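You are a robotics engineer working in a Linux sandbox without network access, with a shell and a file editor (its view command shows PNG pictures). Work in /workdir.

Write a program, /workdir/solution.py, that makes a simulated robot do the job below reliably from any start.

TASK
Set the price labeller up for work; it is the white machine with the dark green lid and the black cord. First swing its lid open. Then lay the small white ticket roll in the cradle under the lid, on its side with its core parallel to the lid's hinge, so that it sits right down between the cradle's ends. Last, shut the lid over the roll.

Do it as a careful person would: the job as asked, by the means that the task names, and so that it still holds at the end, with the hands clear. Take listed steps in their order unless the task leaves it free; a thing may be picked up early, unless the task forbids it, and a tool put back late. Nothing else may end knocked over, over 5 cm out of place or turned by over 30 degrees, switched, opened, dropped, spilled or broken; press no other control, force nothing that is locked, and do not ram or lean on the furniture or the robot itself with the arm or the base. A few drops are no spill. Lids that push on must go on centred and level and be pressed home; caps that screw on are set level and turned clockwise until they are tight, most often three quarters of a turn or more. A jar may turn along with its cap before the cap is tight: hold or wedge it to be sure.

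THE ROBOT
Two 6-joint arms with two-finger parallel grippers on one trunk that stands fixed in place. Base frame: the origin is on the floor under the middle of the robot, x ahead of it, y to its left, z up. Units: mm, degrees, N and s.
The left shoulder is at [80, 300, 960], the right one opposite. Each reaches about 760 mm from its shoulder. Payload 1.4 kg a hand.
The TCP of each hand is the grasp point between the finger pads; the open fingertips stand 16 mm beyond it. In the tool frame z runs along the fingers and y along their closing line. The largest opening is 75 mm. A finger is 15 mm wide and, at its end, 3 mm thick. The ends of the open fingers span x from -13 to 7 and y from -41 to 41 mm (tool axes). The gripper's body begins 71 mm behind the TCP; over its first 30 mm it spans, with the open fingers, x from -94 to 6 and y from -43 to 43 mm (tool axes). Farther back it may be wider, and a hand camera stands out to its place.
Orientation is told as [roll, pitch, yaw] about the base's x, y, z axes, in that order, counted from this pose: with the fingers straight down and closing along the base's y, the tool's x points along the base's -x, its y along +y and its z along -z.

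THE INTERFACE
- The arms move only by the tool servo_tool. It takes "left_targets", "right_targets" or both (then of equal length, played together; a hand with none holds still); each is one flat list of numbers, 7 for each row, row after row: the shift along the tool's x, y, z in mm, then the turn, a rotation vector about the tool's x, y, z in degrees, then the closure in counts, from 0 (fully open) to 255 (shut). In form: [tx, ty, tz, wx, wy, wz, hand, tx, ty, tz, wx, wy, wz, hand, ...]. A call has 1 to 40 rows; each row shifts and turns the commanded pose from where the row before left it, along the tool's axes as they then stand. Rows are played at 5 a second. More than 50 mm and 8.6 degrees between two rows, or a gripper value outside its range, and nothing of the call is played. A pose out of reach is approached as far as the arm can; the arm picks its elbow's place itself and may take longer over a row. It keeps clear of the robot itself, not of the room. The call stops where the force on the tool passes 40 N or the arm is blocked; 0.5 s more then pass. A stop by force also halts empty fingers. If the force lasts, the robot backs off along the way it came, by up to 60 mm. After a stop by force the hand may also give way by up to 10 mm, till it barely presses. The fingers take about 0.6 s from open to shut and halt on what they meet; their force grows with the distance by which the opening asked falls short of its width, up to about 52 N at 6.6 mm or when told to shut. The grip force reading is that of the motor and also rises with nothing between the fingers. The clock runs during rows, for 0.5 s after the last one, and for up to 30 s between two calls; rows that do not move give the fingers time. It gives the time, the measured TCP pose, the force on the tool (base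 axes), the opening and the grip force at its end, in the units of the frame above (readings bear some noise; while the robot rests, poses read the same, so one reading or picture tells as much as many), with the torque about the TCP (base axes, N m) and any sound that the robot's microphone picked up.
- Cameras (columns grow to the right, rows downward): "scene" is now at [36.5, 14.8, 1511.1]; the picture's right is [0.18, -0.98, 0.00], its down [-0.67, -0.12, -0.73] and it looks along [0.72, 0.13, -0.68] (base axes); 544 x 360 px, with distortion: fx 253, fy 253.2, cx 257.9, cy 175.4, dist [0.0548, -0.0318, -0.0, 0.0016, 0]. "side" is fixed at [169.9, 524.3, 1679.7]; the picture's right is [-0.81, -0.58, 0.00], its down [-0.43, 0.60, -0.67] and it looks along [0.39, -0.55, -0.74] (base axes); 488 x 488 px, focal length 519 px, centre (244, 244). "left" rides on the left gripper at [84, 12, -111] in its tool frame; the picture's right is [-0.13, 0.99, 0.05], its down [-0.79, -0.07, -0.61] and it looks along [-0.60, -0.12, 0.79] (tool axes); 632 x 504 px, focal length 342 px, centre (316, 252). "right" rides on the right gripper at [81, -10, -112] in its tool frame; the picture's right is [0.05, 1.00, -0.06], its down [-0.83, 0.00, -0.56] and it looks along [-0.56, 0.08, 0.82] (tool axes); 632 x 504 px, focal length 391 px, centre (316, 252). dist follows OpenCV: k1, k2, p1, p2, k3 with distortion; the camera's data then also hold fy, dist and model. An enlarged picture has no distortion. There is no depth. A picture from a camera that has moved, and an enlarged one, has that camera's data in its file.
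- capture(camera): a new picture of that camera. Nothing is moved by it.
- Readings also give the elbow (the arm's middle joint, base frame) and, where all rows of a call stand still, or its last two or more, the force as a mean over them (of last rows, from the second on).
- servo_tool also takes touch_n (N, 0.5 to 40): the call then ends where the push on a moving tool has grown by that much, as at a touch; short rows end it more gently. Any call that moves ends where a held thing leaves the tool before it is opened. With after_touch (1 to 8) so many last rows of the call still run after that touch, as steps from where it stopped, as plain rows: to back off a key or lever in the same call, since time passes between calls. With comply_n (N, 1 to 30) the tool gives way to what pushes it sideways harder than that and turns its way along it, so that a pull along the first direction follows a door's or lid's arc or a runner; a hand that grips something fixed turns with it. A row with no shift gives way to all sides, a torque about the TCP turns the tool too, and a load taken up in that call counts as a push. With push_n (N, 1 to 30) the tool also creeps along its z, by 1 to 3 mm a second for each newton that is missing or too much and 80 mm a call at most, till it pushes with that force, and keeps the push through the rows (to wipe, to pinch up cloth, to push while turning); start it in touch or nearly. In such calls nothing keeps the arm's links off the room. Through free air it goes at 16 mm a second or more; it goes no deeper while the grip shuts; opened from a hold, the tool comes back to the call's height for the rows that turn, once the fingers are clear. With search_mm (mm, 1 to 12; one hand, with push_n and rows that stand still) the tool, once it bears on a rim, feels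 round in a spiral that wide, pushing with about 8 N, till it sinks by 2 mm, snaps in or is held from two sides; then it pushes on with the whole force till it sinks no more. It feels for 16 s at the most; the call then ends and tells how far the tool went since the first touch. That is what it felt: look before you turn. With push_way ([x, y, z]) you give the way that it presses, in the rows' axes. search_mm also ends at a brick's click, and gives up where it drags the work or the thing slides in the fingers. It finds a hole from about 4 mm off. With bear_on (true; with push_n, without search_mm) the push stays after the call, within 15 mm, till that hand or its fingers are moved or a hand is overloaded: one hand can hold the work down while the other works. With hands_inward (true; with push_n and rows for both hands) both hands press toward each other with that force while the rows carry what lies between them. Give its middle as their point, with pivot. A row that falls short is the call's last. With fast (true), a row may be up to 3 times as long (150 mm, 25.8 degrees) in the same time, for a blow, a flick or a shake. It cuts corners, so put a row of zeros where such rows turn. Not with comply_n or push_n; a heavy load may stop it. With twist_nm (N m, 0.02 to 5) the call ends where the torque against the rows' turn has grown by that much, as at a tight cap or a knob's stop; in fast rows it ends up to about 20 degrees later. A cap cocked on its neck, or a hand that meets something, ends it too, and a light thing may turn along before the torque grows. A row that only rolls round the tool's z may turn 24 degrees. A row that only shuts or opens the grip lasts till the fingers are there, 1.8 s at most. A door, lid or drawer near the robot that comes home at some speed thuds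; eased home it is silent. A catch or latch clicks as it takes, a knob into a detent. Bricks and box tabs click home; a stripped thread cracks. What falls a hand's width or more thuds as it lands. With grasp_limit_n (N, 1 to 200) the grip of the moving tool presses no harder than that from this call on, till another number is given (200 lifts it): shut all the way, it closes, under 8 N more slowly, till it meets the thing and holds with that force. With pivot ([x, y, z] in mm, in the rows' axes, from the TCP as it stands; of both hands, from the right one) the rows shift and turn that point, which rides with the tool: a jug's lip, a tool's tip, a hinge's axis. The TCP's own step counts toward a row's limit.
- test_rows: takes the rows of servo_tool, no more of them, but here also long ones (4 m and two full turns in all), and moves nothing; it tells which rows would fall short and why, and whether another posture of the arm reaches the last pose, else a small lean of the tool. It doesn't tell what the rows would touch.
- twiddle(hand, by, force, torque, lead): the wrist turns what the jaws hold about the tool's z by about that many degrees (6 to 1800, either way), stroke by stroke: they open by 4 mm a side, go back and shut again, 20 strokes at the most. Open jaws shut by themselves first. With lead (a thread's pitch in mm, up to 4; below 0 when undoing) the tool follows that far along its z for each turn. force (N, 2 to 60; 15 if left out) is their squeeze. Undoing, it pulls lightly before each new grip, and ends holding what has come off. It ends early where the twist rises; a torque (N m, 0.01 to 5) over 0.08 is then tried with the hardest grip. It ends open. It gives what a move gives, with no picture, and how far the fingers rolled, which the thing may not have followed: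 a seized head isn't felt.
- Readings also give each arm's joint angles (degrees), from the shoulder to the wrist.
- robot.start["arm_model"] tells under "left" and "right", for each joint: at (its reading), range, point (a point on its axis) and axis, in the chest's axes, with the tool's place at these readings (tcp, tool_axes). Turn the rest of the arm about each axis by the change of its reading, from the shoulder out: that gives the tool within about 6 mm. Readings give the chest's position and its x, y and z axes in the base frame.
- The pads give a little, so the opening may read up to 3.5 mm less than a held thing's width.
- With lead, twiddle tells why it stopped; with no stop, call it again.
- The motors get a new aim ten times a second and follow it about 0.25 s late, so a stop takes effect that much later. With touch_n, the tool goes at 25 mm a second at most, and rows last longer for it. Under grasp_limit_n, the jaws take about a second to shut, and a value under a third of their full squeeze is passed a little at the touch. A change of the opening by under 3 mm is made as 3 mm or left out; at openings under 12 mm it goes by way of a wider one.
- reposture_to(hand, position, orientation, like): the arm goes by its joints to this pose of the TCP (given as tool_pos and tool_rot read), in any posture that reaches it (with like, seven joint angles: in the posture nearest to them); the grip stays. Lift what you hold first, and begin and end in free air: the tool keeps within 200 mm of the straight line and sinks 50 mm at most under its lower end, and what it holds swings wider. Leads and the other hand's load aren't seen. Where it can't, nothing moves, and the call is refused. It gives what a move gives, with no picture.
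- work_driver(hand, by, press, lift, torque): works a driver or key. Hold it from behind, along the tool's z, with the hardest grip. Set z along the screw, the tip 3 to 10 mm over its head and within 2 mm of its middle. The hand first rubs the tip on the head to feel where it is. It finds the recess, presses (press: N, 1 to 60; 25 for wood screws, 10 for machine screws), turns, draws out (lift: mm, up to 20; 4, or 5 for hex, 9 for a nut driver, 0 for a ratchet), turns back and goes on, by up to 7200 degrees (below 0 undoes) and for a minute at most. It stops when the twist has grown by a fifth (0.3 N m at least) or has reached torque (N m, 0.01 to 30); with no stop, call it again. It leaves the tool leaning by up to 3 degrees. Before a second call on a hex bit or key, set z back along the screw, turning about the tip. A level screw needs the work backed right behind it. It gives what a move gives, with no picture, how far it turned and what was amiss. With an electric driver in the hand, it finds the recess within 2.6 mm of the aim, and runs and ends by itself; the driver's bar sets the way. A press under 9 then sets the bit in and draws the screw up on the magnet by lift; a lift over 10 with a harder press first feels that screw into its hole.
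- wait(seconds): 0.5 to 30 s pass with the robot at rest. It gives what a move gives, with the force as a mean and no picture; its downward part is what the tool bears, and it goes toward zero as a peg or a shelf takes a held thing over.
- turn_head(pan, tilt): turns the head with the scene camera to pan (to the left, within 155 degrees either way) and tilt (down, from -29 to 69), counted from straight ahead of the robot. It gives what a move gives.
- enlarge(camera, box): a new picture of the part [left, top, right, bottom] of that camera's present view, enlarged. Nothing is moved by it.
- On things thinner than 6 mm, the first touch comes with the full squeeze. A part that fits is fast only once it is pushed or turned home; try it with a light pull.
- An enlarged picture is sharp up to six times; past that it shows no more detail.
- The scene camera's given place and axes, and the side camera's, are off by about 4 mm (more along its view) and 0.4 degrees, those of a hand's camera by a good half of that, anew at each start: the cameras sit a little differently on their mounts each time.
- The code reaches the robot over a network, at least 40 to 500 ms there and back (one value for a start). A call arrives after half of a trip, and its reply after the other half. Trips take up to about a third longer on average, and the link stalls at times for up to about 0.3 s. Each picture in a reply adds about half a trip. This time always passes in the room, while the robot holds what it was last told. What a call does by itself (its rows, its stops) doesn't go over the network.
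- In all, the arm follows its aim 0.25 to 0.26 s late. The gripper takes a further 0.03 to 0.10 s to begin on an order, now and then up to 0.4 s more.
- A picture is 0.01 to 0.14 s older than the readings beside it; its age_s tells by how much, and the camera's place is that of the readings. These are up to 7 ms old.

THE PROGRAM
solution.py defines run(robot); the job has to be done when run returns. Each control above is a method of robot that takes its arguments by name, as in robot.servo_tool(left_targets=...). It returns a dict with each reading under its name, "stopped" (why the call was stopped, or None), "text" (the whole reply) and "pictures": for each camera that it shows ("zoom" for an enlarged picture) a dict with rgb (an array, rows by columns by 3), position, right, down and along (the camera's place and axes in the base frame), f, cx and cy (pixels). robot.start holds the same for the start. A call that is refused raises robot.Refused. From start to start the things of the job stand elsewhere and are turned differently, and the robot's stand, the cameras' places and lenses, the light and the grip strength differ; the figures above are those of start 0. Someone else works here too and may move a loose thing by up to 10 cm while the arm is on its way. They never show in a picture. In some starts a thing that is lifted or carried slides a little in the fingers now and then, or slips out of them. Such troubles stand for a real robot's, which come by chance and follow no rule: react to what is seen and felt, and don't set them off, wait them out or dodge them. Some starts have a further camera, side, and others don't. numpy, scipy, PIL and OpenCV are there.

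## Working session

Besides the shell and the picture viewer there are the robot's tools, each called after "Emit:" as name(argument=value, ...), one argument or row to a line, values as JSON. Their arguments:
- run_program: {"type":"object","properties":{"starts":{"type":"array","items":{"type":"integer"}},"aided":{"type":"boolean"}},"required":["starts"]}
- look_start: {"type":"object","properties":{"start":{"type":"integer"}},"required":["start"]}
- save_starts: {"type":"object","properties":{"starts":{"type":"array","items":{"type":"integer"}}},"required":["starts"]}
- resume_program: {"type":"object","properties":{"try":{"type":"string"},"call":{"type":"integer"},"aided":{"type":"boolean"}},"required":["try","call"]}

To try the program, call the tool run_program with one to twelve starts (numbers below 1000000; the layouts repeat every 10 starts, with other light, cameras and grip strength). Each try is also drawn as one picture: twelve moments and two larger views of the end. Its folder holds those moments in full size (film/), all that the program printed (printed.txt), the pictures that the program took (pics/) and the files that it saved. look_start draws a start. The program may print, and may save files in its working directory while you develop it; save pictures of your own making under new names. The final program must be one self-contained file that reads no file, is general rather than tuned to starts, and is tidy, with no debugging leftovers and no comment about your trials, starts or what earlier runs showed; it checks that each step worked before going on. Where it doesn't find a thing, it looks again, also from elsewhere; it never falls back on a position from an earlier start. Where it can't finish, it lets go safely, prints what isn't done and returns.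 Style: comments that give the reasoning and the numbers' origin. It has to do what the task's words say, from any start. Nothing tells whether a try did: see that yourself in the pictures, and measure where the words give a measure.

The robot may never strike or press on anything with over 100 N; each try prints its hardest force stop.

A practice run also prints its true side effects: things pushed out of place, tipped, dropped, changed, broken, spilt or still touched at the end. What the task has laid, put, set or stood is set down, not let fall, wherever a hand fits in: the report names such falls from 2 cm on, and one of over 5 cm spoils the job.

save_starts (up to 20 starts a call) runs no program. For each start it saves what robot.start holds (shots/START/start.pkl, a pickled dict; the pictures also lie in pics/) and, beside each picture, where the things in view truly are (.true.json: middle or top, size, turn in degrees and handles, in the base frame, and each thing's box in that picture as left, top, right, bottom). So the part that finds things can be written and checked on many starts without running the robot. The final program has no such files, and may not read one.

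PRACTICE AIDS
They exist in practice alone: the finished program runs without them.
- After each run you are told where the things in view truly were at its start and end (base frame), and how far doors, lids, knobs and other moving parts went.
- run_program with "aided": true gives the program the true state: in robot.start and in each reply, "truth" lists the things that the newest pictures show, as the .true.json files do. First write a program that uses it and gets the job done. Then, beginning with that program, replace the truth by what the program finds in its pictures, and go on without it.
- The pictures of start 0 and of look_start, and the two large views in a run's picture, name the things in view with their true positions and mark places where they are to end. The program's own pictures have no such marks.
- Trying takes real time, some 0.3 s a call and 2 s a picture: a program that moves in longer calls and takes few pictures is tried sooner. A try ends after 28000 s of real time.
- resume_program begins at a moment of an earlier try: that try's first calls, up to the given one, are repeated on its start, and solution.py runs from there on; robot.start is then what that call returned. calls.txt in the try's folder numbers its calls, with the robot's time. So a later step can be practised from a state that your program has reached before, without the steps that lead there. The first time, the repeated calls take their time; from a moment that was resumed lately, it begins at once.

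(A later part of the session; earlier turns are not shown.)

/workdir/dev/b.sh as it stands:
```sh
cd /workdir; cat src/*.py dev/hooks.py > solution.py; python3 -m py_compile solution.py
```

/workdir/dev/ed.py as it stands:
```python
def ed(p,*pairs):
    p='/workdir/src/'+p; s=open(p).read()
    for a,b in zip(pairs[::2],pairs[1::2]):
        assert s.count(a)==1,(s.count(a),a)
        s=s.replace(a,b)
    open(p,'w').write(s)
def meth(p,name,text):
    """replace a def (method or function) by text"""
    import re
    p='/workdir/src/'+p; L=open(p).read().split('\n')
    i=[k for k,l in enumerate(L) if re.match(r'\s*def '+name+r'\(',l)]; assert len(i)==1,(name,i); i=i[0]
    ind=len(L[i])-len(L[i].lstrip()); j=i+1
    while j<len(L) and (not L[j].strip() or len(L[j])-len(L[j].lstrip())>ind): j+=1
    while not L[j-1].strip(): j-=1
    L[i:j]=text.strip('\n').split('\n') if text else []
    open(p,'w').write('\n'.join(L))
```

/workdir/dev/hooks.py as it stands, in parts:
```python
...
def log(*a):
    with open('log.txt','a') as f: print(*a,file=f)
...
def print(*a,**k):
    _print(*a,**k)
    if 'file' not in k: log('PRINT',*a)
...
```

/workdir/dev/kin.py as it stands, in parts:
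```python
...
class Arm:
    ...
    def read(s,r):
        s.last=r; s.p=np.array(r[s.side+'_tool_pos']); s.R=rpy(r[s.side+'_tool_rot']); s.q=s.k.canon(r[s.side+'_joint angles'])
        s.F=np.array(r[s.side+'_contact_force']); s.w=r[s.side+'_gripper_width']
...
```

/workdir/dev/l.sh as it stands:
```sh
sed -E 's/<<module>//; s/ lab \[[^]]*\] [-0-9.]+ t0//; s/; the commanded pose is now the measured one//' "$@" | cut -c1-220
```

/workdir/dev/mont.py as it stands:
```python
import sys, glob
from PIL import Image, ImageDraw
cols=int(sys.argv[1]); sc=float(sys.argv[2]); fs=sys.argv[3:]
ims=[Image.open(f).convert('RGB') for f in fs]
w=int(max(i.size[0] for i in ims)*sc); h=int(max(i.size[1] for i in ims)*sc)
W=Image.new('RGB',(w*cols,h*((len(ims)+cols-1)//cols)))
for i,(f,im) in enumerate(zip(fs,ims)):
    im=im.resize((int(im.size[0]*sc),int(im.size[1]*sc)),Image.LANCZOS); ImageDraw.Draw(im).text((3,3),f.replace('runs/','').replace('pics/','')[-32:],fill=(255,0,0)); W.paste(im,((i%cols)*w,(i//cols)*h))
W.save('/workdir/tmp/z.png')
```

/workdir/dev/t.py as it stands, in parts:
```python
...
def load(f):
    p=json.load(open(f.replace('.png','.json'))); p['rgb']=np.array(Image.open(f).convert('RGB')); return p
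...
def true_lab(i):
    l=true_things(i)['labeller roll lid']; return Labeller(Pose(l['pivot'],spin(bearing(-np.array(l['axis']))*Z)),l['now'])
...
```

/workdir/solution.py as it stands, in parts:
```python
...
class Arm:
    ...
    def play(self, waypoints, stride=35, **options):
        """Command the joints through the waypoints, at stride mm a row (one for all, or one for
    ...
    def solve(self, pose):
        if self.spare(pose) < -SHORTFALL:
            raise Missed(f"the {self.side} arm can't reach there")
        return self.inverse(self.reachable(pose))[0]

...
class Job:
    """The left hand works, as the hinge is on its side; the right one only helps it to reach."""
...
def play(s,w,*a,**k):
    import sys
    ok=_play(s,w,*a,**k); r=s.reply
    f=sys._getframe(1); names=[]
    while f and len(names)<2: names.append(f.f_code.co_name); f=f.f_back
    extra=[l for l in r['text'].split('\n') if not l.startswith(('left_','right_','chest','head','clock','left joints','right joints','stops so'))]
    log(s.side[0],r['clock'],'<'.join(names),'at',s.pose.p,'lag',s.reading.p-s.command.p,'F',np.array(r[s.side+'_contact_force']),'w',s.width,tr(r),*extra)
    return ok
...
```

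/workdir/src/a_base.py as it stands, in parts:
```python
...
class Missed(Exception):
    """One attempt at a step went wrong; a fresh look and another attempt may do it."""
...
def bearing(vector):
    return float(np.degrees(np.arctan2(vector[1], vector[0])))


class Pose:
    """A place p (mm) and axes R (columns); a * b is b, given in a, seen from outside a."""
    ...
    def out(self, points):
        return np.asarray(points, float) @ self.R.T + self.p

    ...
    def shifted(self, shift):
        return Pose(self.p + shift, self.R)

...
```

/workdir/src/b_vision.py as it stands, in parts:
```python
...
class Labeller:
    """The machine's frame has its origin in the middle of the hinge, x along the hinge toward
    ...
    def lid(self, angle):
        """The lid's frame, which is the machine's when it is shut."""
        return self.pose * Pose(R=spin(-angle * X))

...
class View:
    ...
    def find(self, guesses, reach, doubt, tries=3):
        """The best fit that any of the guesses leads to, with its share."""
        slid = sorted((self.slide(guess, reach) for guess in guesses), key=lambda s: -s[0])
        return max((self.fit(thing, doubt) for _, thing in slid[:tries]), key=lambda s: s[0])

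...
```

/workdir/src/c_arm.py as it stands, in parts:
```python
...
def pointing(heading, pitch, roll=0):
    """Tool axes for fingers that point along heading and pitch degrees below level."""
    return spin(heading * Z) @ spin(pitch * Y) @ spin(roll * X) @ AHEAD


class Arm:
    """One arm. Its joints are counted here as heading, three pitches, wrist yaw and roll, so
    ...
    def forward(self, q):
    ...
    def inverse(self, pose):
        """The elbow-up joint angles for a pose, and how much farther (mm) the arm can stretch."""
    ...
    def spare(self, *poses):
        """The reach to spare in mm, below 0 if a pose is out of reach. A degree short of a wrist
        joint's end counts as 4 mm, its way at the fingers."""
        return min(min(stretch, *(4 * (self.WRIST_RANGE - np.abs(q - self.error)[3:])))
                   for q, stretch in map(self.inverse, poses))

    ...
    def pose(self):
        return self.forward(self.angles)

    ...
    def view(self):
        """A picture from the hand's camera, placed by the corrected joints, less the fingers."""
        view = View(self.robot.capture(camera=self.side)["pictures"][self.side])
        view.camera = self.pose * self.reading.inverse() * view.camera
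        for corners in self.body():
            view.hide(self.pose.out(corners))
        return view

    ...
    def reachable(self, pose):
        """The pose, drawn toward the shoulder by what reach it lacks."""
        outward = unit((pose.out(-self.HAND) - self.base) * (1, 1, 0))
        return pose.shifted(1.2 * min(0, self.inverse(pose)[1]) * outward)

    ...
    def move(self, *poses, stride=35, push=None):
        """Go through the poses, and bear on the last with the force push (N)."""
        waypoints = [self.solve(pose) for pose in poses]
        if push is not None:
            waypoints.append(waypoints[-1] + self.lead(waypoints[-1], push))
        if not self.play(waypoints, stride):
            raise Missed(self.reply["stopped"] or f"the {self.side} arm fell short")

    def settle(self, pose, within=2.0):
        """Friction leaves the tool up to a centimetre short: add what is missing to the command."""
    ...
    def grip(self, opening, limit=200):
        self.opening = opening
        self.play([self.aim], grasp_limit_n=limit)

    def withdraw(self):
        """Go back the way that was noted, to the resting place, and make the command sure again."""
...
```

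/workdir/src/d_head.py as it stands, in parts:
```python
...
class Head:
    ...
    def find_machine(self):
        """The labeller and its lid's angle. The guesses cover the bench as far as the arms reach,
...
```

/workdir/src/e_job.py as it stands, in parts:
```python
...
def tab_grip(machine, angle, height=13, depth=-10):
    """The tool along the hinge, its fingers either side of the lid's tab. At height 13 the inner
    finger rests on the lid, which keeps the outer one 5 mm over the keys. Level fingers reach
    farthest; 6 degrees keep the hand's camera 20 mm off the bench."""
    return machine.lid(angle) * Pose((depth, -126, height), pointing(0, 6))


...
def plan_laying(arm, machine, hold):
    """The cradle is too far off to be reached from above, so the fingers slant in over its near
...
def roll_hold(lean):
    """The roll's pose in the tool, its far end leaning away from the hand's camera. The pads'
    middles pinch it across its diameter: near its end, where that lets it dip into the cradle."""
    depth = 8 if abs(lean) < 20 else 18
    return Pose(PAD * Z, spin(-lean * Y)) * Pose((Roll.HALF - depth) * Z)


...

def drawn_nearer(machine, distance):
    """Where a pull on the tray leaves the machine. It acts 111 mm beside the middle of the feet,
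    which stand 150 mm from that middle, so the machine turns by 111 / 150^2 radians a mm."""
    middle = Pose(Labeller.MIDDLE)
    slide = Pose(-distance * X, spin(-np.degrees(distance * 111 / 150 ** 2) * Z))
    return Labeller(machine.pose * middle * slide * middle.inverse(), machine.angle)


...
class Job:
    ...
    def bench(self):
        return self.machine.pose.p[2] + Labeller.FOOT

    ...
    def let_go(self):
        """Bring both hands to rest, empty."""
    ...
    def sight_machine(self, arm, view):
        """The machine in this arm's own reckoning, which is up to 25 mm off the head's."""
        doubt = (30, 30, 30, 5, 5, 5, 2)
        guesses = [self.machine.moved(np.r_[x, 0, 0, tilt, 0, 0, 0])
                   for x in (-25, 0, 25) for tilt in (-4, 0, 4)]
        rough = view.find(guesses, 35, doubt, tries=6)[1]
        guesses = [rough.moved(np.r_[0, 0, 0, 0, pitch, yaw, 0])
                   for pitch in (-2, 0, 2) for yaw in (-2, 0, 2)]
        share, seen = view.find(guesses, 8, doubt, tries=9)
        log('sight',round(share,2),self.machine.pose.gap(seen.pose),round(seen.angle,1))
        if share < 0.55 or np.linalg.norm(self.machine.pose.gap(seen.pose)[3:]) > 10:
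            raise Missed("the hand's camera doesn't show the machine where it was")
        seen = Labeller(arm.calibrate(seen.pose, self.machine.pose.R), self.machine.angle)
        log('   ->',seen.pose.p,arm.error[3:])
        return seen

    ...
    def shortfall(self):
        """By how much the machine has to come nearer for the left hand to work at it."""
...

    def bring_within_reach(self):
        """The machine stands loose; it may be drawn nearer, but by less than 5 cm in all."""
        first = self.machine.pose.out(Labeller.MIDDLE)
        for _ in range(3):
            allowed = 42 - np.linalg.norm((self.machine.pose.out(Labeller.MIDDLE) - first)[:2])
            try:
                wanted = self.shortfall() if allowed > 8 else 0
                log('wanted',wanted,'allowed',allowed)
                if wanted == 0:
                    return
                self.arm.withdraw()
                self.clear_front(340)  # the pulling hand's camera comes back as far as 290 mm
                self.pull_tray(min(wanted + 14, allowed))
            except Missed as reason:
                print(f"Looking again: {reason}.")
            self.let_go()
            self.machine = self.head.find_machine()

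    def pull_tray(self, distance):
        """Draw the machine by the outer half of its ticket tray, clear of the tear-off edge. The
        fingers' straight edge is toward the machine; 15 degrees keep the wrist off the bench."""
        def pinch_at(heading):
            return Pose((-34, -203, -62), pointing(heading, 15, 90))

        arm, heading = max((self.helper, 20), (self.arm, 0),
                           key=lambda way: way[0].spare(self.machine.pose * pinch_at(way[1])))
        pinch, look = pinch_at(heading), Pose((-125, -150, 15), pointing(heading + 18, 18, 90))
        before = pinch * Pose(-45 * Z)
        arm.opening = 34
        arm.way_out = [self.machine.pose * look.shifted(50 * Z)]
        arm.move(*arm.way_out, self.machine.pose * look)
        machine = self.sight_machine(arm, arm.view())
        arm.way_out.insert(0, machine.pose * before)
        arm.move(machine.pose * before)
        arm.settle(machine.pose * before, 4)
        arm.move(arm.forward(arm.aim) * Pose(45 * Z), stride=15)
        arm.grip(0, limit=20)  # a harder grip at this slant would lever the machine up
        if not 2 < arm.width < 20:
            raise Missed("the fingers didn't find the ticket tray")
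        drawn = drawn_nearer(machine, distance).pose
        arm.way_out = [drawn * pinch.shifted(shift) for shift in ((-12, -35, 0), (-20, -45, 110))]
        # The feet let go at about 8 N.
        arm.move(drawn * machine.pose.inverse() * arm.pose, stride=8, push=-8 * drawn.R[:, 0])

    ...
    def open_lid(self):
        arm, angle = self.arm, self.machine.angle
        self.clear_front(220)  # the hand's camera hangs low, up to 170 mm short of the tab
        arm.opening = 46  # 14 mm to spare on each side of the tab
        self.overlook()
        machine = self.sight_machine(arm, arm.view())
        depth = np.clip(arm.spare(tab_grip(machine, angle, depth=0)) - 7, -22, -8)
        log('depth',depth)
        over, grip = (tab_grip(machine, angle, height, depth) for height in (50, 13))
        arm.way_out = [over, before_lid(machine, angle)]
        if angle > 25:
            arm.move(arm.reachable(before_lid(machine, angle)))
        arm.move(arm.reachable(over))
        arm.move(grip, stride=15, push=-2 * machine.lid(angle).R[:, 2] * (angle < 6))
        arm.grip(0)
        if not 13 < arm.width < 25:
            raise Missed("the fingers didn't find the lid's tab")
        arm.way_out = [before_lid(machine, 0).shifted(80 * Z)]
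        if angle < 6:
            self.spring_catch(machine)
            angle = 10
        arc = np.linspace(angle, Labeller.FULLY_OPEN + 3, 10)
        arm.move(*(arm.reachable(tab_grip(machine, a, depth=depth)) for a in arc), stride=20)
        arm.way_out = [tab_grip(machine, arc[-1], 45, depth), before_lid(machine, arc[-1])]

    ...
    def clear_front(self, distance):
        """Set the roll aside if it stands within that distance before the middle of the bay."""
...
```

Emit:
run_program(
  starts=[10,11,12,13,14,16,25,29],
  aided=true,
)

```text
start 10: the program ran to its end; ended at 225 s after 114 calls; force stops 0; side effects: none; picture: runs/020_start10/film.png
truly, at the start (base frame, mm): labeller roll lid middle [746.0, 87.0, 976.0], turned to 9.6 degrees (shut 0.0, open 105.0); ticket roll middle [481.0, 62.0, 888.0], turned -97.0 degrees; right bench drawer middle [453.0, 139.0, 740.0], slid to 0.0 (shut 0.0, open 330.0); delivery note middle [604.0, -138.0, 859.0], turned -93.0 degrees; ink pad middle [742.0, -218.0, 867.0], turned -96.0 degrees; print key middle [712.0, 1.0, 961.0], slid to -0.0 (shut 0.0, open 2.0)
truly, at the end (base frame, mm): labeller roll lid middle [745.0, 88.0, 965.0], turned to -0.0 degrees (shut 0.0, open 105.0); ticket roll middle [745.0, 87.0, 922.0], turned 87.0 degrees; delivery note middle [604.0, -138.0, 859.0], turned -93.0 degrees; ink pad middle [742.0, -218.0, 867.0], turned -96.0 degrees; toilet gel cap middle [707.0, 704.0, 1054.0], turned -113.0 degrees; toilet gel bottle middle [707.0, 704.0, 953.0], turned -113.0 degrees; right bench drawer middle [453.0, 139.0, 740.0], slid to 0.0 (shut 0.0, open 330.0); print key middle [711.0, 3.0, 961.0], slid to -0.0 (shut 0.0, open 2.0);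 boxed bulb middle [798.0, 626.0, 917.0], turned -94.0 degrees
truly, parts that move: labeller roll lid turns from 0 (shut) to 105 (open) degrees: 9.6 at the start, -0 to 105 on the way, -0 at the end; right bench drawer slides from 0 (shut) to 330 (open) mm: 0 at the start, 0 to 0 on the way, 0 at the end; print key slides from 0 (shut) to 2 (open) mm: -0 at the start, -0 to -0 on the way, -0 at the end; clear key slides from 0 (shut) to 2 (open) mm: -0 at the start, -0 to -0 on the way, -0 at the end; surface spray trigger turns from 0 (shut) to 20 (open) degrees: -0 at the start, -0 to -0 on the way, -0 at the end
Looking again: stopped in row 4 (left hand): the held thing left the tool; the commanded pose is now the measured one.
Looking again: the fingers didn't find the lid's tab.
Looking again: the fingers didn't find the lid's tab.

start 11: the program ran to its end; ended at 132 s after 75 calls; force stops 0; side effects: none; picture: runs/020_start11/film.png
truly, at the start (base frame, mm): labeller roll lid middle [753.0, 69.0, 975.0], turned to -0.0 degrees (shut 0.0, open 105.0); ticket roll middle [481.0, 13.0, 898.0], turned -97.0 degrees; right bench drawer middle [464.0, 143.0, 750.0], slid to 0.0 (shut 0.0, open 330.0); delivery note middle [595.0, -144.0, 869.0], turned -97.0 degrees; ink pad middle [766.0, -186.0, 877.0], turned -88.0 degrees
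truly, at the end (base frame, mm): labeller roll lid middle [753.0, 82.0, 975.0], turned to -0.0 degrees (shut 0.0, open 105.0); ticket roll middle [758.0, 86.0, 932.0], turned -101.0 degrees; delivery note middle [595.0, -144.0, 869.0], turned -97.0 degrees; ink pad middle [766.0, -186.0, 877.0], turned -88.0 degrees; boxed bulb middle [767.0, 601.0, 927.0], turned -83.0 degrees; right bench drawer middle [464.0, 143.0, 750.0], slid to 0.0 (shut 0.0, open 330.0); print key middle [705.0, 3.0, 971.0], slid to -0.0 (shut 0.0, open 2.0); clear key middle [759.0, -8.0, 971.0], slid to -0.0 (shut 0.0, open 2.0)
truly, parts that move: labeller roll lid turns from 0 (shut) to 105 (open) degrees: -0 at the start, -0 to 105 on the way, -0 at the end; right bench drawer slides from 0 (shut) to 330 (open) mm: 0 at the start, 0 to 0 on the way, 0 at the end; print key slides from 0 (shut) to 2 (open) mm: -0 at the start, -0 to -0 on the way, -0 at the end; clear key slides from 0 (shut) to 2 (open) mm: -0 at the start, -0 to -0 on the way, -0 at the end; surface spray trigger turns from 0 (shut) to 20 (open) degrees: -0 at the start, -0 to -0 on the way, -0 at the end

start 12: the program ran to its end; ended at 144 s after 84 calls; force stops 0; side effects: none; picture: runs/020_start12/film.png
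truly, at the start (base frame, mm): labeller roll lid middle [757.0, 22.0, 992.0], turned to 16.8 degrees (shut 0.0, open 105.0); ticket roll middle [490.0, -1.0, 895.0], turned 79.0 degrees; right bench drawer middle [462.0, 64.0, 748.0], slid to 0.0 (shut 0.0, open 330.0); delivery note middle [621.0, -209.0, 867.0], turned -91.0 degrees; ink pad middle [785.0, -258.0, 875.0], turned -79.0 degrees
truly, at the end (base frame, mm): labeller roll lid middle [733.0, 27.0, 973.0], turned to -0.0 degrees (shut 0.0, open 105.0); ticket roll middle [733.0, 28.0, 930.0], turned 83.0 degrees; delivery note middle [621.0, -209.0, 867.0], turned -91.0 degrees; print key middle [687.0, -53.0, 969.0], slid to -0.0 (shut 0.0, open 2.0); ink pad middle [785.0, -258.0, 875.0], turned -79.0 degrees; toilet gel cap middle [686.0, 721.0, 1062.0], turned -164.0 degrees; clear key middle [741.0, -63.0, 969.0], slid to -0.0 (shut 0.0, open 2.0); boxed bulb middle [802.0, 533.0, 924.0], turned -64.0 degrees; toilet gel bottle middle [686.0, 721.0, 961.0], turned -164.0 degrees
truly, parts that move: labeller roll lid turns from 0 (shut) to 105 (open) degrees: 16.8 at the start, -0 to 105 on the way, -0 at the end; right bench drawer slides from 0 (shut) to 330 (open) mm: 0 at the start, 0 to 0 on the way, 0 at the end; print key slides from 0 (shut) to 2 (open) mm: -0 at the start, -0 to -0 on the way, -0 at the end; clear key slides from 0 (shut) to 2 (open) mm: -0 at the start, -0 to -0 on the way, -0 at the end; surface spray trigger turns from 0 (shut) to 20 (open) degrees: -0 at the start, -0 to -0 on the way, -0 at the end

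start 13: the program ran to its end; ended at 142 s after 78 calls; force stops 0; side effects: none; picture: runs/020_start13/film.png
truly, at the start (base frame, mm): labeller roll lid middle [772.0, 138.0, 973.0], turned to -0.0 degrees (shut 0.0, open 105.0); ticket roll middle [480.0, 130.0, 895.0], turned -54.0 degrees; right bench drawer middle [482.0, 210.0, 748.0], slid to 0.0 (shut 0.0, open 330.0); delivery note middle [614.0, -76.0, 867.0], turned -96.0 degrees; print key middle [732.0, 55.0, 969.0], slid to -0.0 (shut 0.0, open 2.0); ink pad middle [822.0, -117.0, 875.0], turned -91.0 degrees
truly, at the end (base frame, mm): labeller roll lid middle [772.0, 139.0, 973.0], turned to -0.0 degrees (shut 0.0, open 105.0); ticket roll middle [782.0, 138.0, 930.0], turned -101.0 degrees; delivery note middle [614.0, -76.0, 867.0], turned -96.0 degrees; right bench drawer middle [482.0, 210.0, 748.0], slid to 0.0 (shut 0.0, open 330.0)
truly, parts that move: labeller roll lid turns from 0 (shut) to 105 (open) degrees: -0 at the start, -0 to 105 on the way, -0 at the end; right bench drawer slides from 0 (shut) to 330 (open) mm: 0 at the start, 0 to 0 on the way, 0 at the end; print key slides from 0 (shut) to 2 (open) mm: -0 at the start, -0 to -0 on the way, -0 at the end; clear key slides from 0 (shut) to 2 (open) mm: -0 at the start, -0 to -0 on the way, -0 at the end; surface spray trigger turns from 0 (shut) to 20 (open) degrees: -0 at the start, -0 to -0 on the way, -0 at the end

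start 14: the program ran to its end; ended at 182 s after 102 calls; force stops 0; side effects: none; picture: runs/020_start14/film.png
truly, at the start (base frame, mm): labeller roll lid middle [784.0, 176.0, 975.0], turned to -0.0 degrees (shut 0.0, open 105.0); ticket roll middle [494.0, 93.0, 897.0], turned 117.0 degrees; right bench drawer middle [487.0, 202.0, 750.0], slid to 0.0 (shut 0.0, open 330.0); delivery note middle [663.0, -60.0, 869.0], turned -87.0 degrees
truly, at the end (base frame, mm): labeller roll lid middle [789.0, 179.0, 975.0], turned to -0.0 degrees (shut 0.0, open 105.0); ticket roll middle [779.0, 181.0, 932.0], turned 93.0 degrees; right bench drawer middle [487.0, 202.0, 750.0], slid to 0.0 (shut 0.0, open 330.0); delivery note middle [663.0, -60.0, 869.0], turned -87.0 degrees; boxed bulb middle [721.0, 725.0, 926.0], turned -114.0 degrees
truly, parts that move: labeller roll lid turns from 0 (shut) to 105 (open) degrees: -0 at the start, -0 to 105 on the way, -0 at the end; right bench drawer slides from 0 (shut) to 330 (open) mm: 0 at the start, 0 to 0 on the way, 0 at the end; print key slides from 0 (shut) to 2 (open) mm: -0 at the start, -0 to -0 on the way, -0 at the end; clear key slides from 0 (shut) to 2 (open) mm: -0 at the start, -0 to -0 on the way, -0 at the end; surface spray trigger turns from 0 (shut) to 20 (open) degrees: -0 at the start, -0 to -0 on the way, -0 at the end
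Looking again: the left arm can't reach there.
Looking again: the fingers didn't find the ticket tray.
Looking again: the right arm can't reach there.

start 16: the program ran to its end; ended at 175 s after 94 calls; force stops 0; side effects: none; picture: runs/020_start16/film.png
truly, at the start (base frame, mm): labeller roll lid middle [779.0, 154.0, 970.0], turned to 10.9 degrees (shut 0.0, open 105.0); ticket roll middle [487.0, 92.0, 880.0], turned -35.0 degrees; right bench drawer middle [481.0, 157.0, 732.0], slid to 0.0 (shut 0.0, open 330.0); delivery note middle [675.0, -92.0, 852.0], turned -83.0 degrees; print key middle [760.0, 63.0, 953.0], slid to -0.0 (shut 0.0, open 2.0)
truly, at the end (base frame, mm): labeller roll lid middle [769.0, 159.0, 957.0], turned to -0.0 degrees (shut 0.0, open 105.0); ticket roll middle [774.0, 164.0, 914.0], turned 89.0 degrees; delivery note middle [675.0, -92.0, 852.0], turned -83.0 degrees; right bench drawer middle [481.0, 157.0, 732.0], slid to 0.0 (shut 0.0, open 330.0)
truly, parts that move: labeller roll lid turns from 0 (shut) to 105 (open) degrees: 10.9 at the start, -0 to 105 on the way, -0 at the end; right bench drawer slides from 0 (shut) to 330 (open) mm: 0 at the start, 0 to 0 on the way, 0 at the end; print key slides from 0 (shut) to 2 (open) mm: -0 at the start, -0 to -0 on the way, -0 at the end; clear key slides from 0 (shut) to 2 (open) mm: -0 at the start, -0 to -0 on the way, -0 at the end; surface spray trigger turns from 0 (shut) to 20 (open) degrees: -0 at the start, -0 to -0 on the way, -0 at the end
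Looking again: the fingers didn't find the lid's tab.

start 25: the program ran to its end; ended at 137 s after 81 calls; force stops 0; side effects: none; picture: runs/020_start25/film.png
truly, at the start (base frame, mm): labeller roll lid middle [768.0, 42.0, 980.0], turned to 10.1 degrees (shut 0.0, open 105.0); ticket roll middle [504.0, -40.0, 891.0], turned 85.0 degrees; delivery note middle [646.0, -195.0, 863.0], turned -87.0 degrees; right bench drawer middle [471.0, 67.0, 743.0], slid to 0.0 (shut 0.0, open 330.0); boxed bulb middle [686.0, 579.0, 920.0], turned -18.0 degrees; ink pad middle [840.0, -254.0, 871.0], turned -79.0 degrees; print key middle [742.0, -47.0, 964.0], slid to -0.0 (shut 0.0, open 2.0)
truly, at the end (base frame, mm): labeller roll lid middle [738.0, 54.0, 968.0], turned to -0.0 degrees (shut 0.0, open 105.0); ticket roll middle [742.0, 52.0, 926.0], turned 80.0 degrees; delivery note middle [646.0, -195.0, 863.0], turned -87.0 degrees; boxed bulb middle [686.0, 579.0, 920.0], turned -18.0 degrees; toilet gel cap middle [714.0, 676.0, 1057.0], turned -117.0 degrees; toilet gel bottle middle [714.0, 676.0, 957.0], turned -117.0 degrees; print key middle [693.0, -26.0, 964.0], slid to -0.0 (shut 0.0, open 2.0); clear key middle [747.0, -36.0, 964.0], slid to -0.0 (shut 0.0, open 2.0)
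truly, parts that move: labeller roll lid turns from 0 (shut) to 105 (open) degrees: 10.1 at the start, -0 to 105 on the way, -0 at the end; right bench drawer slides from 0 (shut) to 330 (open) mm: 0 at the start, 0 to 0 on the way, 0 at the end; print key slides from 0 (shut) to 2 (open) mm: -0 at the start, -0 to -0 on the way, -0 at the end; clear key slides from 0 (shut) to 2 (open) mm: -0 at the start, -0 to -0 on the way, -0 at the end; surface spray trigger turns from 0 (shut) to 20 (open) degrees: -0 at the start, -0 to -0 on the way, -0 at the end

start 29: the program ran to its end; ended at 142 s after 79 calls; force stops 0; side effects: none; picture: runs/020_start29/film.png
truly, at the start (base frame, mm): labeller roll lid middle [773.0, 14.0, 967.0], turned to -0.0 degrees (shut 0.0, open 105.0); ticket roll middle [487.0, 0.0, 890.0], turned 66.0 degrees; delivery note middle [616.0, -200.0, 862.0], turned -97.0 degrees; right bench drawer middle [484.0, 87.0, 742.0], slid to 0.0 (shut 0.0, open 330.0); ink pad middle [779.0, -255.0, 870.0], turned -95.0 degrees; print key middle [734.0, -69.0, 963.0], slid to -0.0 (shut 0.0, open 2.0)
truly, at the end (base frame, mm): labeller roll lid middle [752.0, 23.0, 967.0], turned to -0.0 degrees (shut 0.0, open 105.0); ticket roll middle [761.0, 21.0, 924.0], turned 73.0 degrees; delivery note middle [616.0, -200.0, 862.0], turned -97.0 degrees; print key middle [693.0, -47.0, 963.0], slid to -0.0 (shut 0.0, open 2.0); ink pad middle [779.0, -255.0, 870.0], turned -95.0 degrees; clear key middle [744.0, -67.0, 963.0], slid to -0.0 (shut 0.0, open 2.0)
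truly, parts that move: labeller roll lid turns from 0 (shut) to 105 (open) degrees: -0 at the start, -0 to 105 on the way, -0 at the end; right bench drawer slides from 0 (shut) to 330 (open) mm: 0 at the start, 0 to 0 on the way, 0 at the end; print key slides from 0 (shut) to 2 (open) mm: -0 at the start, -0 to -0 on the way, -0 at the end; clear key slides from 0 (shut) to 2 (open) mm: -0 at the start, -0 to -0 on the way, -0 at the end; surface spray trigger turns from 0 (shut) to 20 (open) degrees: -0 at the start, -0 to -0 on the way, -0 at the end
```

```bash
cd /workdir && python3 dev/s.py 020
```

```text
020_start10 H(749,154,-2)10 m89 want0/42 m81 d-8 STOP[move<open_lid: the held thing left the too] !!stopped in row 4 (left hand): the held thing left the tool; the commanded pose is now the measured one. STOP[again:: the held thing left the too] H8 m81 d-8 !!the fingers didn't find the lid's tab. H8 m83 d-8 !!the fingers didn't find the lid's tab. H6 m81 d-8 tug8 H(743,153,-1)106 ROLL(477,61) r93 r92 aside H106 ROLL(451,197) r96 r96 h94 m78 sink13 h87 sink12 dz-1 STOP[grip<lay_roll:l 185.7 grip<lay_roll at [72] H105 b95(0,-68,-0.02) m76 press20 click H(749,156,-3)-0
020_start11 H(769,137,-7)-0 m74 want0/42 m71 d-8 tug16 H106 ROLL(488,16) r90 r89 aside H106 ROLL(460,192) r84 r84 h98 m83 sink22 h97 sink22 dz-0 H106 b98(4,-66,0.05) m78 press20 click H(775,149,-12)-0
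020_start12 H(760,84,-1)17 m81 want20/42 ROLL(492,-3) r89 r89 aside m70 tray w8.7 H(748,89,-11)17 m84 want0/15 m81 d-8 H104 ROLL(458,197) r96 r94 h97 m87 sink14 h95 sink14 dz6 STOP[grip<lay_roll:l 109.4 grip<lay_roll at [70] H104 b95(0,-66,0.06) m86 press20 click H-0
020_start13 H(790,199,-7)-0 m75 want0/42 m75 d-8 tug17.5 H106 ROLL(489,126) r75 r78 aside H106 ROLL(458,258) r83 r75 h98 m87 sink21 h94 sink22 dz1 H105 b98(11,-65,-0.07) m80 press25 click H-0
020_start14 H(791,256,2)-0 m69 want4/42 ROLL(502,103) r85 r71 aside m79 !!the left arm can't reach there. H-0 m78 want6/41 m83 tray w0.0 !!the fingers didn't find the ticket tray. H(793,256,5)-0 m71 want10/35 !!the right arm can't reach there. H-0 m72 d-14 tug8 H(788,256,6)106 ROLL(448,205) r87 r90 h95 m93 sink22 h96 sink22 dz-0 H106 b92(-10,-64,-0.04) m83 press20 click H(792,258,5)-0
020_start16 H(777,217,7)11 m85 want8/42 ROLL(492,89) r93 r93 aside m72 tray w10.0 H(771,220,3)11 m85 want0/31 m83 d-8 !!the fingers didn't find the lid's tab. H10 m83 d-8 H102 ROLL(448,193) r93 r95 h98 m78 sink17 h96 sink17 dz-5 H102 b98(5,-62,-0.03) m81 press20 click H-0
020_start25 H(764,102,3)10 m89 want40/42 ROLL(504,-48) r96 r95 aside m71 tray w13.5 H(747,110,-8)10 want0/8 m84 d-8 H105 ROLL(426,189) r91 r94 h98 m84 sink18 h99 sink18 dz2 H105 b97(5,-68,0.00) m88 press20 click H(751,115,-10)-0
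020_start29 H(782,72,-7)-0 m80 want36/42 ROLL(486,-5) r83 r82 aside m81 tray w8.3 H(771,74,-21)-0 want0/7 m77 d-8 tug11 H(779,76,-22)106 ROLL(438,188) r87 r85 h94 m93 sink24 h97 sink23 dz8 H105 b98(10,-65,0.07) m87 press20 click H-0
```

```bash
cd /workdir && sh dev/l.sh runs/020_start10/log.txt | sed -E 's/ roll \[[^]]*\] t0//' | grep -v "let_go" | sed -n 2,42p; echo; sh dev/l.sh runs/020_start16/log.txt | sed -E 's/ roll \[[^]]*\] t0//' | grep -B3 -A4 "^depth"
```

```text
l 11.9 move<overlook at [ 587.4   71.8 1039.6] lag [-2.6  0.8  1.1] F [-11.    6.8  -4.6] w 75.0 lid 9.6 @[749, 154, 964]
sight 0.89 [ 6.2 -2.7 14.2  0.  -2.6 -0.2] 10.0
   -> [743.4 153.6 967.7] [ 2.6 -0.7 -1.1]
wanted 0 allowed 42.0
l 16.7 move<overlook at [ 587.5   71.4 1039. ] lag [-2.3  0.3  0.8] F [-8.5  5.1 -5. ] w 46.0 lid 9.6 @[749, 154, 964]
sight 0.81 [-5.1 -0.9 -0.2  0.2 -0.1 -0.1] 9.9
   -> [743.1 153.5 967.1] [ 2.7 -0.7 -1.3]
depth -8.0
l 20.0 move<open_lid at [ 726.8   35.3 1041.4] lag [-3.2 -3.   2.9] F [-14.2   6.   -1.5] w 46.0 lid 9.6 @[749, 154, 964]
l 21.7 move<open_lid at [ 730.4   32.7 1013.2] lag [ 0.2  0.1 11.3] F [-0.3 -0.2  1.8] w 46.0 lid 9.6 @[749, 154, 964]
l 23.1 grip<open_lid at [ 730.9   30.4 1013.7] lag [ 0.6 -2.3 12.7] F [ 2.2 -1.7  1.8] w 18.0 lid 10.2 @[749, 154, 964]
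l 25.2 move<open_lid at [ 732.2   42.4 1013.4] lag [0. 0. 0.] F [-1.5  0.1  0.2] w 0.0 lid 7.5 @[748, 153, 964] stopped in row 4 (left hand): the held thing left the tool
PRINT Looking again: stopped in row 4 (left hand): the held thing left the tool.
HEAD machine [747.7 153.3 967.8] -2.1 7.8
l 43.1 move<overlook at [ 587.2   68.7 1041.4] lag [-2.4  0.1  3.4] F [ 4.5 -1.7  2.8] w 46.0 lid 7.5 @[748, 153, 964]
sight 0.81 [-5.7 -0.8 -0.9 -0.1  0.   0.1] 7.9
   -> [742.3 152.8 967.3] [ 2.7 -0.7 -1.2]
depth -8.0
l 46.5 move<open_lid at [ 728.5   33.3 1038.4] lag [-2.  -2.5  4.3] F [-15.4   7.6  -2.8] w 46.0 lid 7.5 @[748, 153, 964]
l 48.2 move<open_lid at [ 730.4   30.  1009.2] lag [ 0.3 -0.4 11.8] F [ 1.4 -0.6  1.9] w 46.0 lid 7.5 @[748, 153, 964]
l 49.6 grip<open_lid at [ 730.5   29.6 1008. ] lag [ 0.1 -0.6 10.8] F [-3.6  2.1  0.6] w 0.0 lid 7.2 @[748, 153, 964]
PRINT Looking again: the fingers didn't find the lid's tab.
HEAD machine [747.8 153.3 967.7] -2.1 7.6
l 66.0 move<overlook at [ 588.6   70.1 1038.4] lag [-1.3  0.8  1. ] F [-11.3   7.8  -5.4] w 46.0 lid 7.2 @[748, 153, 964]
sight 0.83 [-5.5  0.2 -1.2  0.1  0.   0.1] 7.6
   -> [742.5 152.9 966.5] [ 2.7 -0.8 -1.2]
depth -8.0
l 69.3 move<open_lid at [ 726.9   31.9 1035.3] lag [-3.2 -2.6  2.9] F [-14.    7.3  -2.1] w 46.0 lid 7.2 @[748, 153, 964]
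l 71.2 move<open_lid at [ 729.2   30.3 1008.7] lag [-0.9  0.3 11.9] F [ 1.2 -0.1  2.6] w 46.0 lid 7.2 @[748, 153, 964]
l 72.5 grip<open_lid at [ 729.1   30.6 1007.8] lag [-0.9  0.8 11.4] F [-1.7  0.1  1.5] w 0.0 lid 6.9 @[748, 153, 964]
PRINT Looking again: the fingers didn't find the lid's tab.
HEAD machine [747.9 153.3 967.5] -2.1 5.5
l 89.0 move<overlook at [ 586.8   68.8 1039.5] lag [-3.1 -0.4  2.6] F [-10.8   7.4  -5.3] w 46.0 lid 5.2 @[748, 153, 964]
sight 0.81 [-5.8 -0.6 -1.4 -0.1 -0.  -0.1] 5.3
   -> [741.9 153.4 966.2] [ 2.7 -0.7 -1.1]
depth -8.0
l 92.4 move<open_lid at [ 726.    31.4 1033.1] lag [-3.9 -2.5  5.1] F [-14.2   7.3  -2.1] w 46.0 lid 5.2 @[748, 153, 964]
l 94.3 move<open_lid at [726.2  29.2 985.5] lag [ 0.6 -1.  22.2] F [ 4.5 -2.6  2.6] w 46.0 lid 2.6 @[748, 153, 964]
l 95.7 grip<open_lid at [725.4  24.  986.9] lag [-0.4 -5.7 22.3] F [-2.9  1.   1.5] w 18.8 lid 2.7 @[748, 153, 964]
tug 8
l 97.8 spring_catch<open_lid at [ 725.1   19.6 1001.6] lag [ -1.3  11.4 -41.1] F [-2.3  0.8 -1.4] w 18.6 lid 8.3 @[747, 151, 964]

l 69.8 move<overlook at [ 619.4  122.3 1034.4] lag [-1.7 -1.2  4.3] F [-9.1  3.8 -4.3] w 46.0 lid 10.7 @[766, 223, 956]
sight 0.83 [-2.2  7.7  0.1  0.  -0.1 -0.1] 11.1
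   -> [768.8 227.7 959.5] [ 0.2  1.1 -1.4]
depth -8.0
l 72.7 move<open_lid at [ 764.3  109.4 1045.6] lag [-1.5 -3.3 13. ] F [ 1.  -0.5  1.7] w 46.0 lid 10.7 @[766, 223, 956]
l 74.2 move<open_lid at [ 766.8  107.5 1006.3] lag [ 0.4  1.1 10.5] F [0.8 1.3 1.5] w 46.0 lid 10.7 @[766, 223, 956]
l 75.4 grip<open_lid at [ 766.8  107.2 1005.8] lag [0.7 1.2 9.8] F [0.2 0.3 1.3] w 0.0 lid 10.1 @[766, 223, 956]
PRINT Looking again: the fingers didn't find the lid's tab.
--
l 88.9 move<overlook at [ 619.2  123.9 1035.5] lag [-1.2  1.1  6. ] F [ 3.3 -0.3  1.2] w 46.0 lid 10.1 @[766, 223, 956]
sight 0.83 [-3.   7.5 -1.3  0.1 -0.   0.1] 10.5
   -> [768.5 226.7 958.6] [ 0.2  1.  -1.4]
depth -8.0
l 92.0 move<open_lid at [ 764.   109.  1040.3] lag [-1.8 -2.7 10.3] F [ 7.9 -2.8  2.6] w 46.0 lid 10.1 @[766, 223, 956]
l 93.5 move<open_lid at [ 765.9  106.  1004. ] lag [-0.2  0.7  9.9] F [ 1.2 -0.4  2. ] w 46.0 lid 10.1 @[766, 223, 956]
l 94.7 grip<open_lid at [ 765.9  104.5 1004. ] lag [-0.3 -0.8 10.1] F [-2.7  2.5 -0.1] w 18.3 lid 10.4 @[766, 223, 956]
l 99.5 move<open_lid at [ 758.3  278.5 1077.5] lag [-0.2  0.2  3.6] F [ 5.1 -0.8 -0.9] w 18.4 lid 102.5 @[767, 224, 956]
```

```bash
cd /workdir && sh dev/l.sh runs/020_start14/log.txt | sed -E 's/ roll \[[^]]*\] t0//' | grep -E "pull|sight [0-9]|->|PRINT|settle|wanted|HEAD" | sed -n 1,40p | cut -c1-170; cat > tmp/p.py <<'E'
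exec(open('dev/t.py').read())
class R: pass
for i in range(10):
    r=R(); r.start=pickle.load(open(f'shots/{i}/start.pkl','rb')); arm=Arm(r,'left'); h=Arm(r,'right'); m=true_lab(i)
    P=lambda hd,p=15:m.pose*Pose((-34,-203,-62),pointing(hd,p,90))
    print(i,m.pose.p,round(bearing(m.pose.R[:,0])),m.angle,'tab',round(arm.spare(tab_grip(m,0))),'sink',[round(min(99,plan_laying(arm,m,roll_hold(l))[0])) for l in (0,-8)],'L',[round(arm.spare(P(hd))) for hd in (0,-10)],'R',[round(h.spare(P(hd))) for hd in (20,30)])
E
python3 tmp/p.py
```

```text
HEAD machine [790.7 255.5 977.1] 2.5 -0.2
sight 0.69 [ -5.5  -8.6 -10.1  -0.2  -0.1  -0.6] -0.2
   -> [783.9 250.2 966.9] [ 0.2  0.5 -0.3]
wanted 4 allowed 42.0
l 22.2 move<settle at [488.4 100.8 952. ] lag [ 0.5  0.7 -4.9] F [ 6.5 -0.6  0.3] w 75.0 lid -0.0 @[781, 244, 974]
l 24.5 move<settle at [489.9  95.3 923.6] lag [1.2 1.1 6.7] F [ 0.5 -0.1  1.1] w 75.0 lid -0.0 @[781, 244, 974]
l 25.4 move<settle at [489.5  95.5 922.8] lag [-0.   1.3  3.8] F [-8.   3.  -1.7] w 75.0 lid -0.0 @[781, 244, 974]
l 26.2 move<settle at [491.4  94.9 924.4] lag [0.2 1.5 2. ] F [-6.7  2.2 -1.3] w 75.0 lid -0.0 @[781, 244, 974]
l 42.9 move<pull_tray at [670.9  97.1 998.5] lag [-1.6 -3.3  6.3] F [-1.7  1.   2. ] w 34.2 lid -0.0 @[781, 244, 974]
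sight 0.79 [-15.1  -6.   -4.    0.3   0.6   3. ] 0.1
   -> [789.9 235.7 976.5] [-1.9 -2.1  1.7]
l 45.4 move<pull_tray at [722.   32.1 926.7] lag [-0.   2.2  0.5] F [-9.6  7.2  0. ] w 34.2 lid -0.0 @[781, 244, 974]
PRINT Looking again: the left arm can't reach there.
HEAD machine [789.5 255.4 977.8] 3.1 -0.2
sight 0.78 [  3.9 -23.4  -2.6  -0.6  -1.2  -3.1] -0.3
   -> [782.9 248.1 969.4] [-0.1  0.3 -0.3]
wanted 6 allowed 41.39292411806744
r 64.5 move<pull_tray at [ 672.3   97.4 1008.2] lag [-0. -2. 15.] F [1.8 0.5 2.8] w 33.6 lid -0.0 @[781, 244, 974]
sight 0.83 [-10.6  -4.4  -8.   -2.9  -2.1  -1.3] 0.3
   -> [769.3 259.6 977.7] [-0.2  2.3  3.1]
r 66.9 move<pull_tray at [703.5  41.6 925.6] lag [-2.7  3.  -1.6] F [5.6 3.1 1.1] w 33.6 lid -0.0 @[781, 244, 974]
r 67.8 move<settle at [706.4  35.9 925.2] lag [-2.6  1.5 -3.6] F [-7.6 -4.3  1.4] w 33.6 lid -0.0 @[781, 244, 974]
r 69.2 move<pull_tray at [737.9  51.2 934. ] lag [-4.9  2.6 17.1] F [-14.2  -7.    5.3] w 33.6 lid -0.0 @[784, 245, 974]
r 71.8 grip<pull_tray at [743.1  47.9 924. ] lag [ 0.2 -0.6  6. ] F [5.2 2.  0. ] w 0.0 lid -0.0 @[785, 245, 974]
PRINT Looking again: the fingers didn't find the ticket tray.
HEAD machine [793.3 256.4 977.8] 4.9 -0.2
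sight 0.71 [ -5.   -5.1 -10.3  -0.1  -0.1  -0.7] -0.3
   -> [786.5 254.6 967. ] [ 0.2  0.8 -0.7]
wanted 10 allowed 34.96106509710216
PRINT Looking again: the right arm can't reach there.
HEAD machine [793.1 256.4 978. ] 4.9 -0.2
sight 0.72 [ -6.2  -3.4 -11.3  -0.   -0.   -0.1] -0.2
   -> [786.6 253.4 966.5] [ 0.2  0.9 -0.8]
HEAD machine [787.5 255.5 981.9] 6.2 105.7
l 130.2 move<settle at [435.9 203.9 951.7] lag [-1.1  2.2 -4.4] F [ 7.1 -0.9  0.8] w 74.8 lid 105.0 @[783, 244, 974]
l 131.0 move<settle at [436.5 204.6 953.2] lag [-1.6  2.  -4.8] F [-5.8  1.9 -4.1] w 74.8 lid 105.0 @[783, 244, 974]
l 133.3 move<settle at [439.9 202.3 922.4] lag [-1.6  0.8  1.1] F [-1.  -1.1  0.3] w 74.8 lid 105.0 @[783, 244, 974]
l 134.2 move<settle at [441.4 202.6 923. ] lag [-2.3  0.5 -1.6] F [-6.4  2.2 -1.9] w 74.8 lid 105.0 @[783, 244, 974]
l 135.0 move<settle at [442.5 203.  924.9] lag [-1.1  1.9 -3.5] F [ 2.8 -0.8 -0.6] w 74.8 lid 105.0 @[783, 244, 974]
sight 0.93 [ -2.5  -4.3 -14.4  -0.1   1.3  -0.7] 105.5
0 [749. 154. 964.] -3 9.6 tab 24 sink [14, 18] L [-12, 9] R [75, 64]
1 [761. 136. 974.] -7 -0.0 tab 16 sink [18, 18] L [-11, 9] R [83, 75]
2 [758.  87. 972.] -1 16.8 tab -24 sink [29, 26] L [-73, -49] R [75, 60]
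3 [779. 205. 972.] -6 -0.0 tab 26 sink [16, 18] L [13, 30] R [40, 34]
4 [781. 244. 974.] 3 -0.0 tab 9 sink [20, 18] L [-19, 1] R [-9, -20]
5 [765. 108. 968.] 2 10.1 tab -30 sink [31, 28] L [-83, -59] R [48, 32]
6 [771. 220. 956.] 7 10.9 tab 0 sink [20, 18] L [-46, -23] R [-8, -22]
7 [782. 334. 966.] 6 -0.0 tab 24 sink [16, 18] L [5, 23] R [-60, -69]
8 [759. 303. 959.] 4 -0.0 tab 46 sink [11, 18] L [22, 41] R [-18, -27]
9 [781.  81. 966.] -7 -0.0 tab -26 sink [32, 29] L [-61, -40] R [78, 67]
```

```bash
cd /workdir && sed -i "s/for hd in (0,-10)/for hd in (0,-10,-20)/; s/for hd in (20,30)/for hd in (-10,0,10,20)/" tmp/p.py && python3 tmp/p.py | cut -d"]" -f3- ; python3 dev/mont.py 2 0.8 $(ls runs/020_start25/pics/*right.png | tail -1) $(ls runs/020_start14/pics/*left.png | sed -n 5p);  sh dev/l.sh runs/020_start25/log.txt | sed -E 's/ roll \[[^]]*\] t0//' | grep -A8 -m1 "pull_tray" | cut -c1-150
```

```text
 L [-12, 9, 25] R [63, 76, 79, 75]
 L [-11, 9, 24] R [56, 77, 85, 83]
 L [-73, -49, -30] R [77, 86, 84, 75]
 L [13, 30, 41] R [16, 31, 39, 40]
 L [-19, 1, 16] R [-16, -7, -4, -9]
 L [-83, -59, -39] R [59, 62, 59, 48]
 L [-46, -23, -5] R [-3, 2, 1, -8]
 L [5, 23, 36] R [-71, -60, -57, -60]
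 L [22, 41, 55] R [-31, -20, -16, -18]
 L [-61, -40, -24] R [67, 82, 84, 78]
r 39.7 move<pull_tray at [647.6 -55.  993.3] lag [ 1.5 -1.5  7.9] F [ 1.3 -0.3  2.6] w 34.6 lid 10.1 @[765, 108, 968]
sight 0.71 [ 15.2   8.9 -31.7  -1.9   7.3  -2. ] 8.9
   -> [781.8 122.4 985.5] [-7.3  2.  -0.3]
r 41.9 move<pull_tray at [714.8 -95.5 938.7] lag [-2.6  3.6  3.5] F [-8.  -1.9  2.7] w 34.6 lid 10.1 @[765, 108, 968]
r 42.6 move<settle at [717.1 -99.2 933.3] lag [-2.6  2.7  2.7] F [-5.4 -0.4  1.4] w 34.6 lid 10.1 @[765, 108, 968]
r 44.0 move<pull_tray at [760.6 -87.8 927.1] lag [ 1.  -1.9  7.1] F [-13.8  -3.    1.8] w 34.6 lid 10.1 @[765, 108, 968]
r 46.4 grip<pull_tray at [759.9 -87.2 921.1] lag [-0.1 -1.7  1.6] F [-4.3 -1.5  1.9] w 13.5 lid 10.0 @[765, 108, 968]
r 50.4 move<pull_tray at [698.9 -70.4 919.4] lag [ 28.  -30.4  17.5] F [13.6  1.  -0.3] w 11.3 lid 9.7 @[747, 116, 968]
r 51.4 let_go<bring_within_reach at [700.5 -72.3 919.6] lag [ 1.6 -2.1 -0.2] F [ 1.1  0.2 -0.6] w 11.3 lid 9.7 @[747, 116, 968]
```

View /workdir/tmp/z.png

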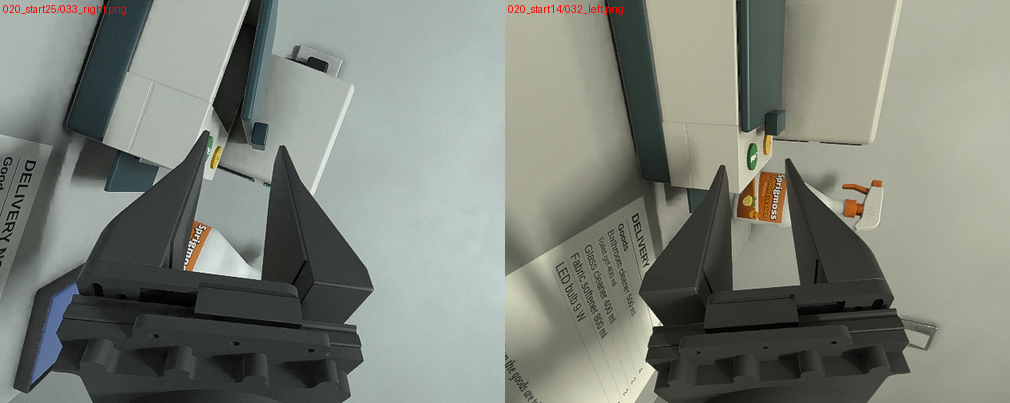

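```bash
cd /workdir && python3 - <<'E'
exec(open('dev/ed.py').read())
ed('c_arm.py','-8, 8)','-10, 10)')
ed('e_job.py','view.find(guesses, 35, doubt, tries=6)','view.find(guesses, 55, doubt, tries=6)',
'[3:]) > 10:','[3:]) > 13:','which is up to 25 mm off','which is up to 40 mm off',
'''push=-2 * machine.lid(angle).R[:, 2] * (angle < 6))''','''push=-2 * machine.lid(angle).R[:, 2])''',
'''def drawn_nearer(''','''# The outer half of the ticket tray, clear of the tear-off edge. The fingers' straight edge is
# toward the machine; a pitch of 15 degrees keeps the gripper's body off the bench.
TRAY_GRIP = Pose((-34, -203, -62), pointing(15, 15, 90))


def drawn_nearer(''')
meth('e_job.py','bring_within_reach','''
    def bring_within_reach(self):
        """The machine stands loose; it may be drawn nearer, but by less than 5 cm in all."""
        first = self.machine.pose.out(Labeller.MIDDLE)
        for _ in range(3):
            allowed = 42 - np.linalg.norm((self.machine.pose.out(Labeller.MIDDLE) - first)[:2])
            if allowed < 10 or self.helper.spare(self.machine.pose * TRAY_GRIP) < 12:
                return
            try:
                wanted = self.shortfall()
                log('wanted',wanted,'allowed',allowed)
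                if wanted == 0:
                    return
                self.arm.withdraw()
                self.clear_front(340)  # the pulling hand's camera comes back as far as 290 mm
                self.pull_tray(min(wanted + 14, allowed))
            except Missed as reason:
                print(f"Looking again: {reason}.")
            self.let_go()
            self.machine = self.head.find_machine()
''')
meth('e_job.py','pull_tray','''
    def pull_tray(self, distance):
        """Draw the machine by its ticket tray."""
        arm, look = self.helper, Pose((-125, -150, 15), pointing(38, 18, 90))
        arm.opening = 34
        arm.way_out = [arm.reachable(self.machine.pose * look.shifted(50 * Z))]
        arm.move(*arm.way_out, arm.reachable(self.machine.pose * look))
        machine = self.sight_machine(arm, arm.view())
        far, near = (machine.pose * TRAY_GRIP * Pose(-back * Z) for back in (60, 40))
        arm.way_out.insert(0, far)
        arm.move(far, near)
        arm.settle(near, 4)
        arm.move(arm.forward(arm.aim) * Pose(40 * Z), stride=15)
        arm.grip(0, limit=20)  # a harder grip at this slant would lever the machine up
        if not 2 < arm.width < 20:
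            raise Missed("the fingers didn't find the ticket tray")
        drawn = drawn_nearer(machine, distance).pose
        arm.way_out = [drawn * TRAY_GRIP.shifted(off) for off in ((-12, -35, 0), (-20, -45, 110))]
        # The feet let go at about 8 N.
        arm.move(drawn * machine.pose.inverse() * arm.pose, stride=8, push=-8 * drawn.R[:, 0])
''')
E
grep -n "clear_front\|def open_lid" -A1 src/e_job.py | head -30
```

```text
182:                self.clear_front(340)  # the pulling hand's camera comes back as far as 290 mm
183-                self.pull_tray(min(wanted + 14, allowed))
--
211:    def open_lid(self):
212-        arm, angle = self.arm, self.machine.angle
213:        self.clear_front(220)  # the hand's camera hangs low, up to 170 mm short of the tab
214-        arm.opening = 46  # 14 mm to spare on each side of the tab
--
342:    def clear_front(self, distance):
343-        """Set the roll aside if it stands within that distance before the middle of the bay."""
```

```bash
cd /workdir && cat > dev/slip.py <<'E'
# ---- emulate a slip on the way to the machine
_ov=Job.overlook; _once=[]
def ov(s):
    if s.holding and not _once:
        _once.append(1); arm=s.arm
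        pose = s.machine.pose * Pose((-155, -90, 70), pointing(0, 38 - arm.outlook))
        t=0.5+(abs(arm.outlook)*7.3)%0.5
        log('SLIP at',t)
        arm.play([arm.aim*(1-t)+t*arm.solve(arm.reachable(pose))],25)
        arm.grip(62); arm.grip(0)
        raise Missed('emulated slip')
    _ov(s)
Job.overlook=ov
E
sh dev/b.sh; cat dev/slip.py >> solution.py
```

```text
(no output)
```

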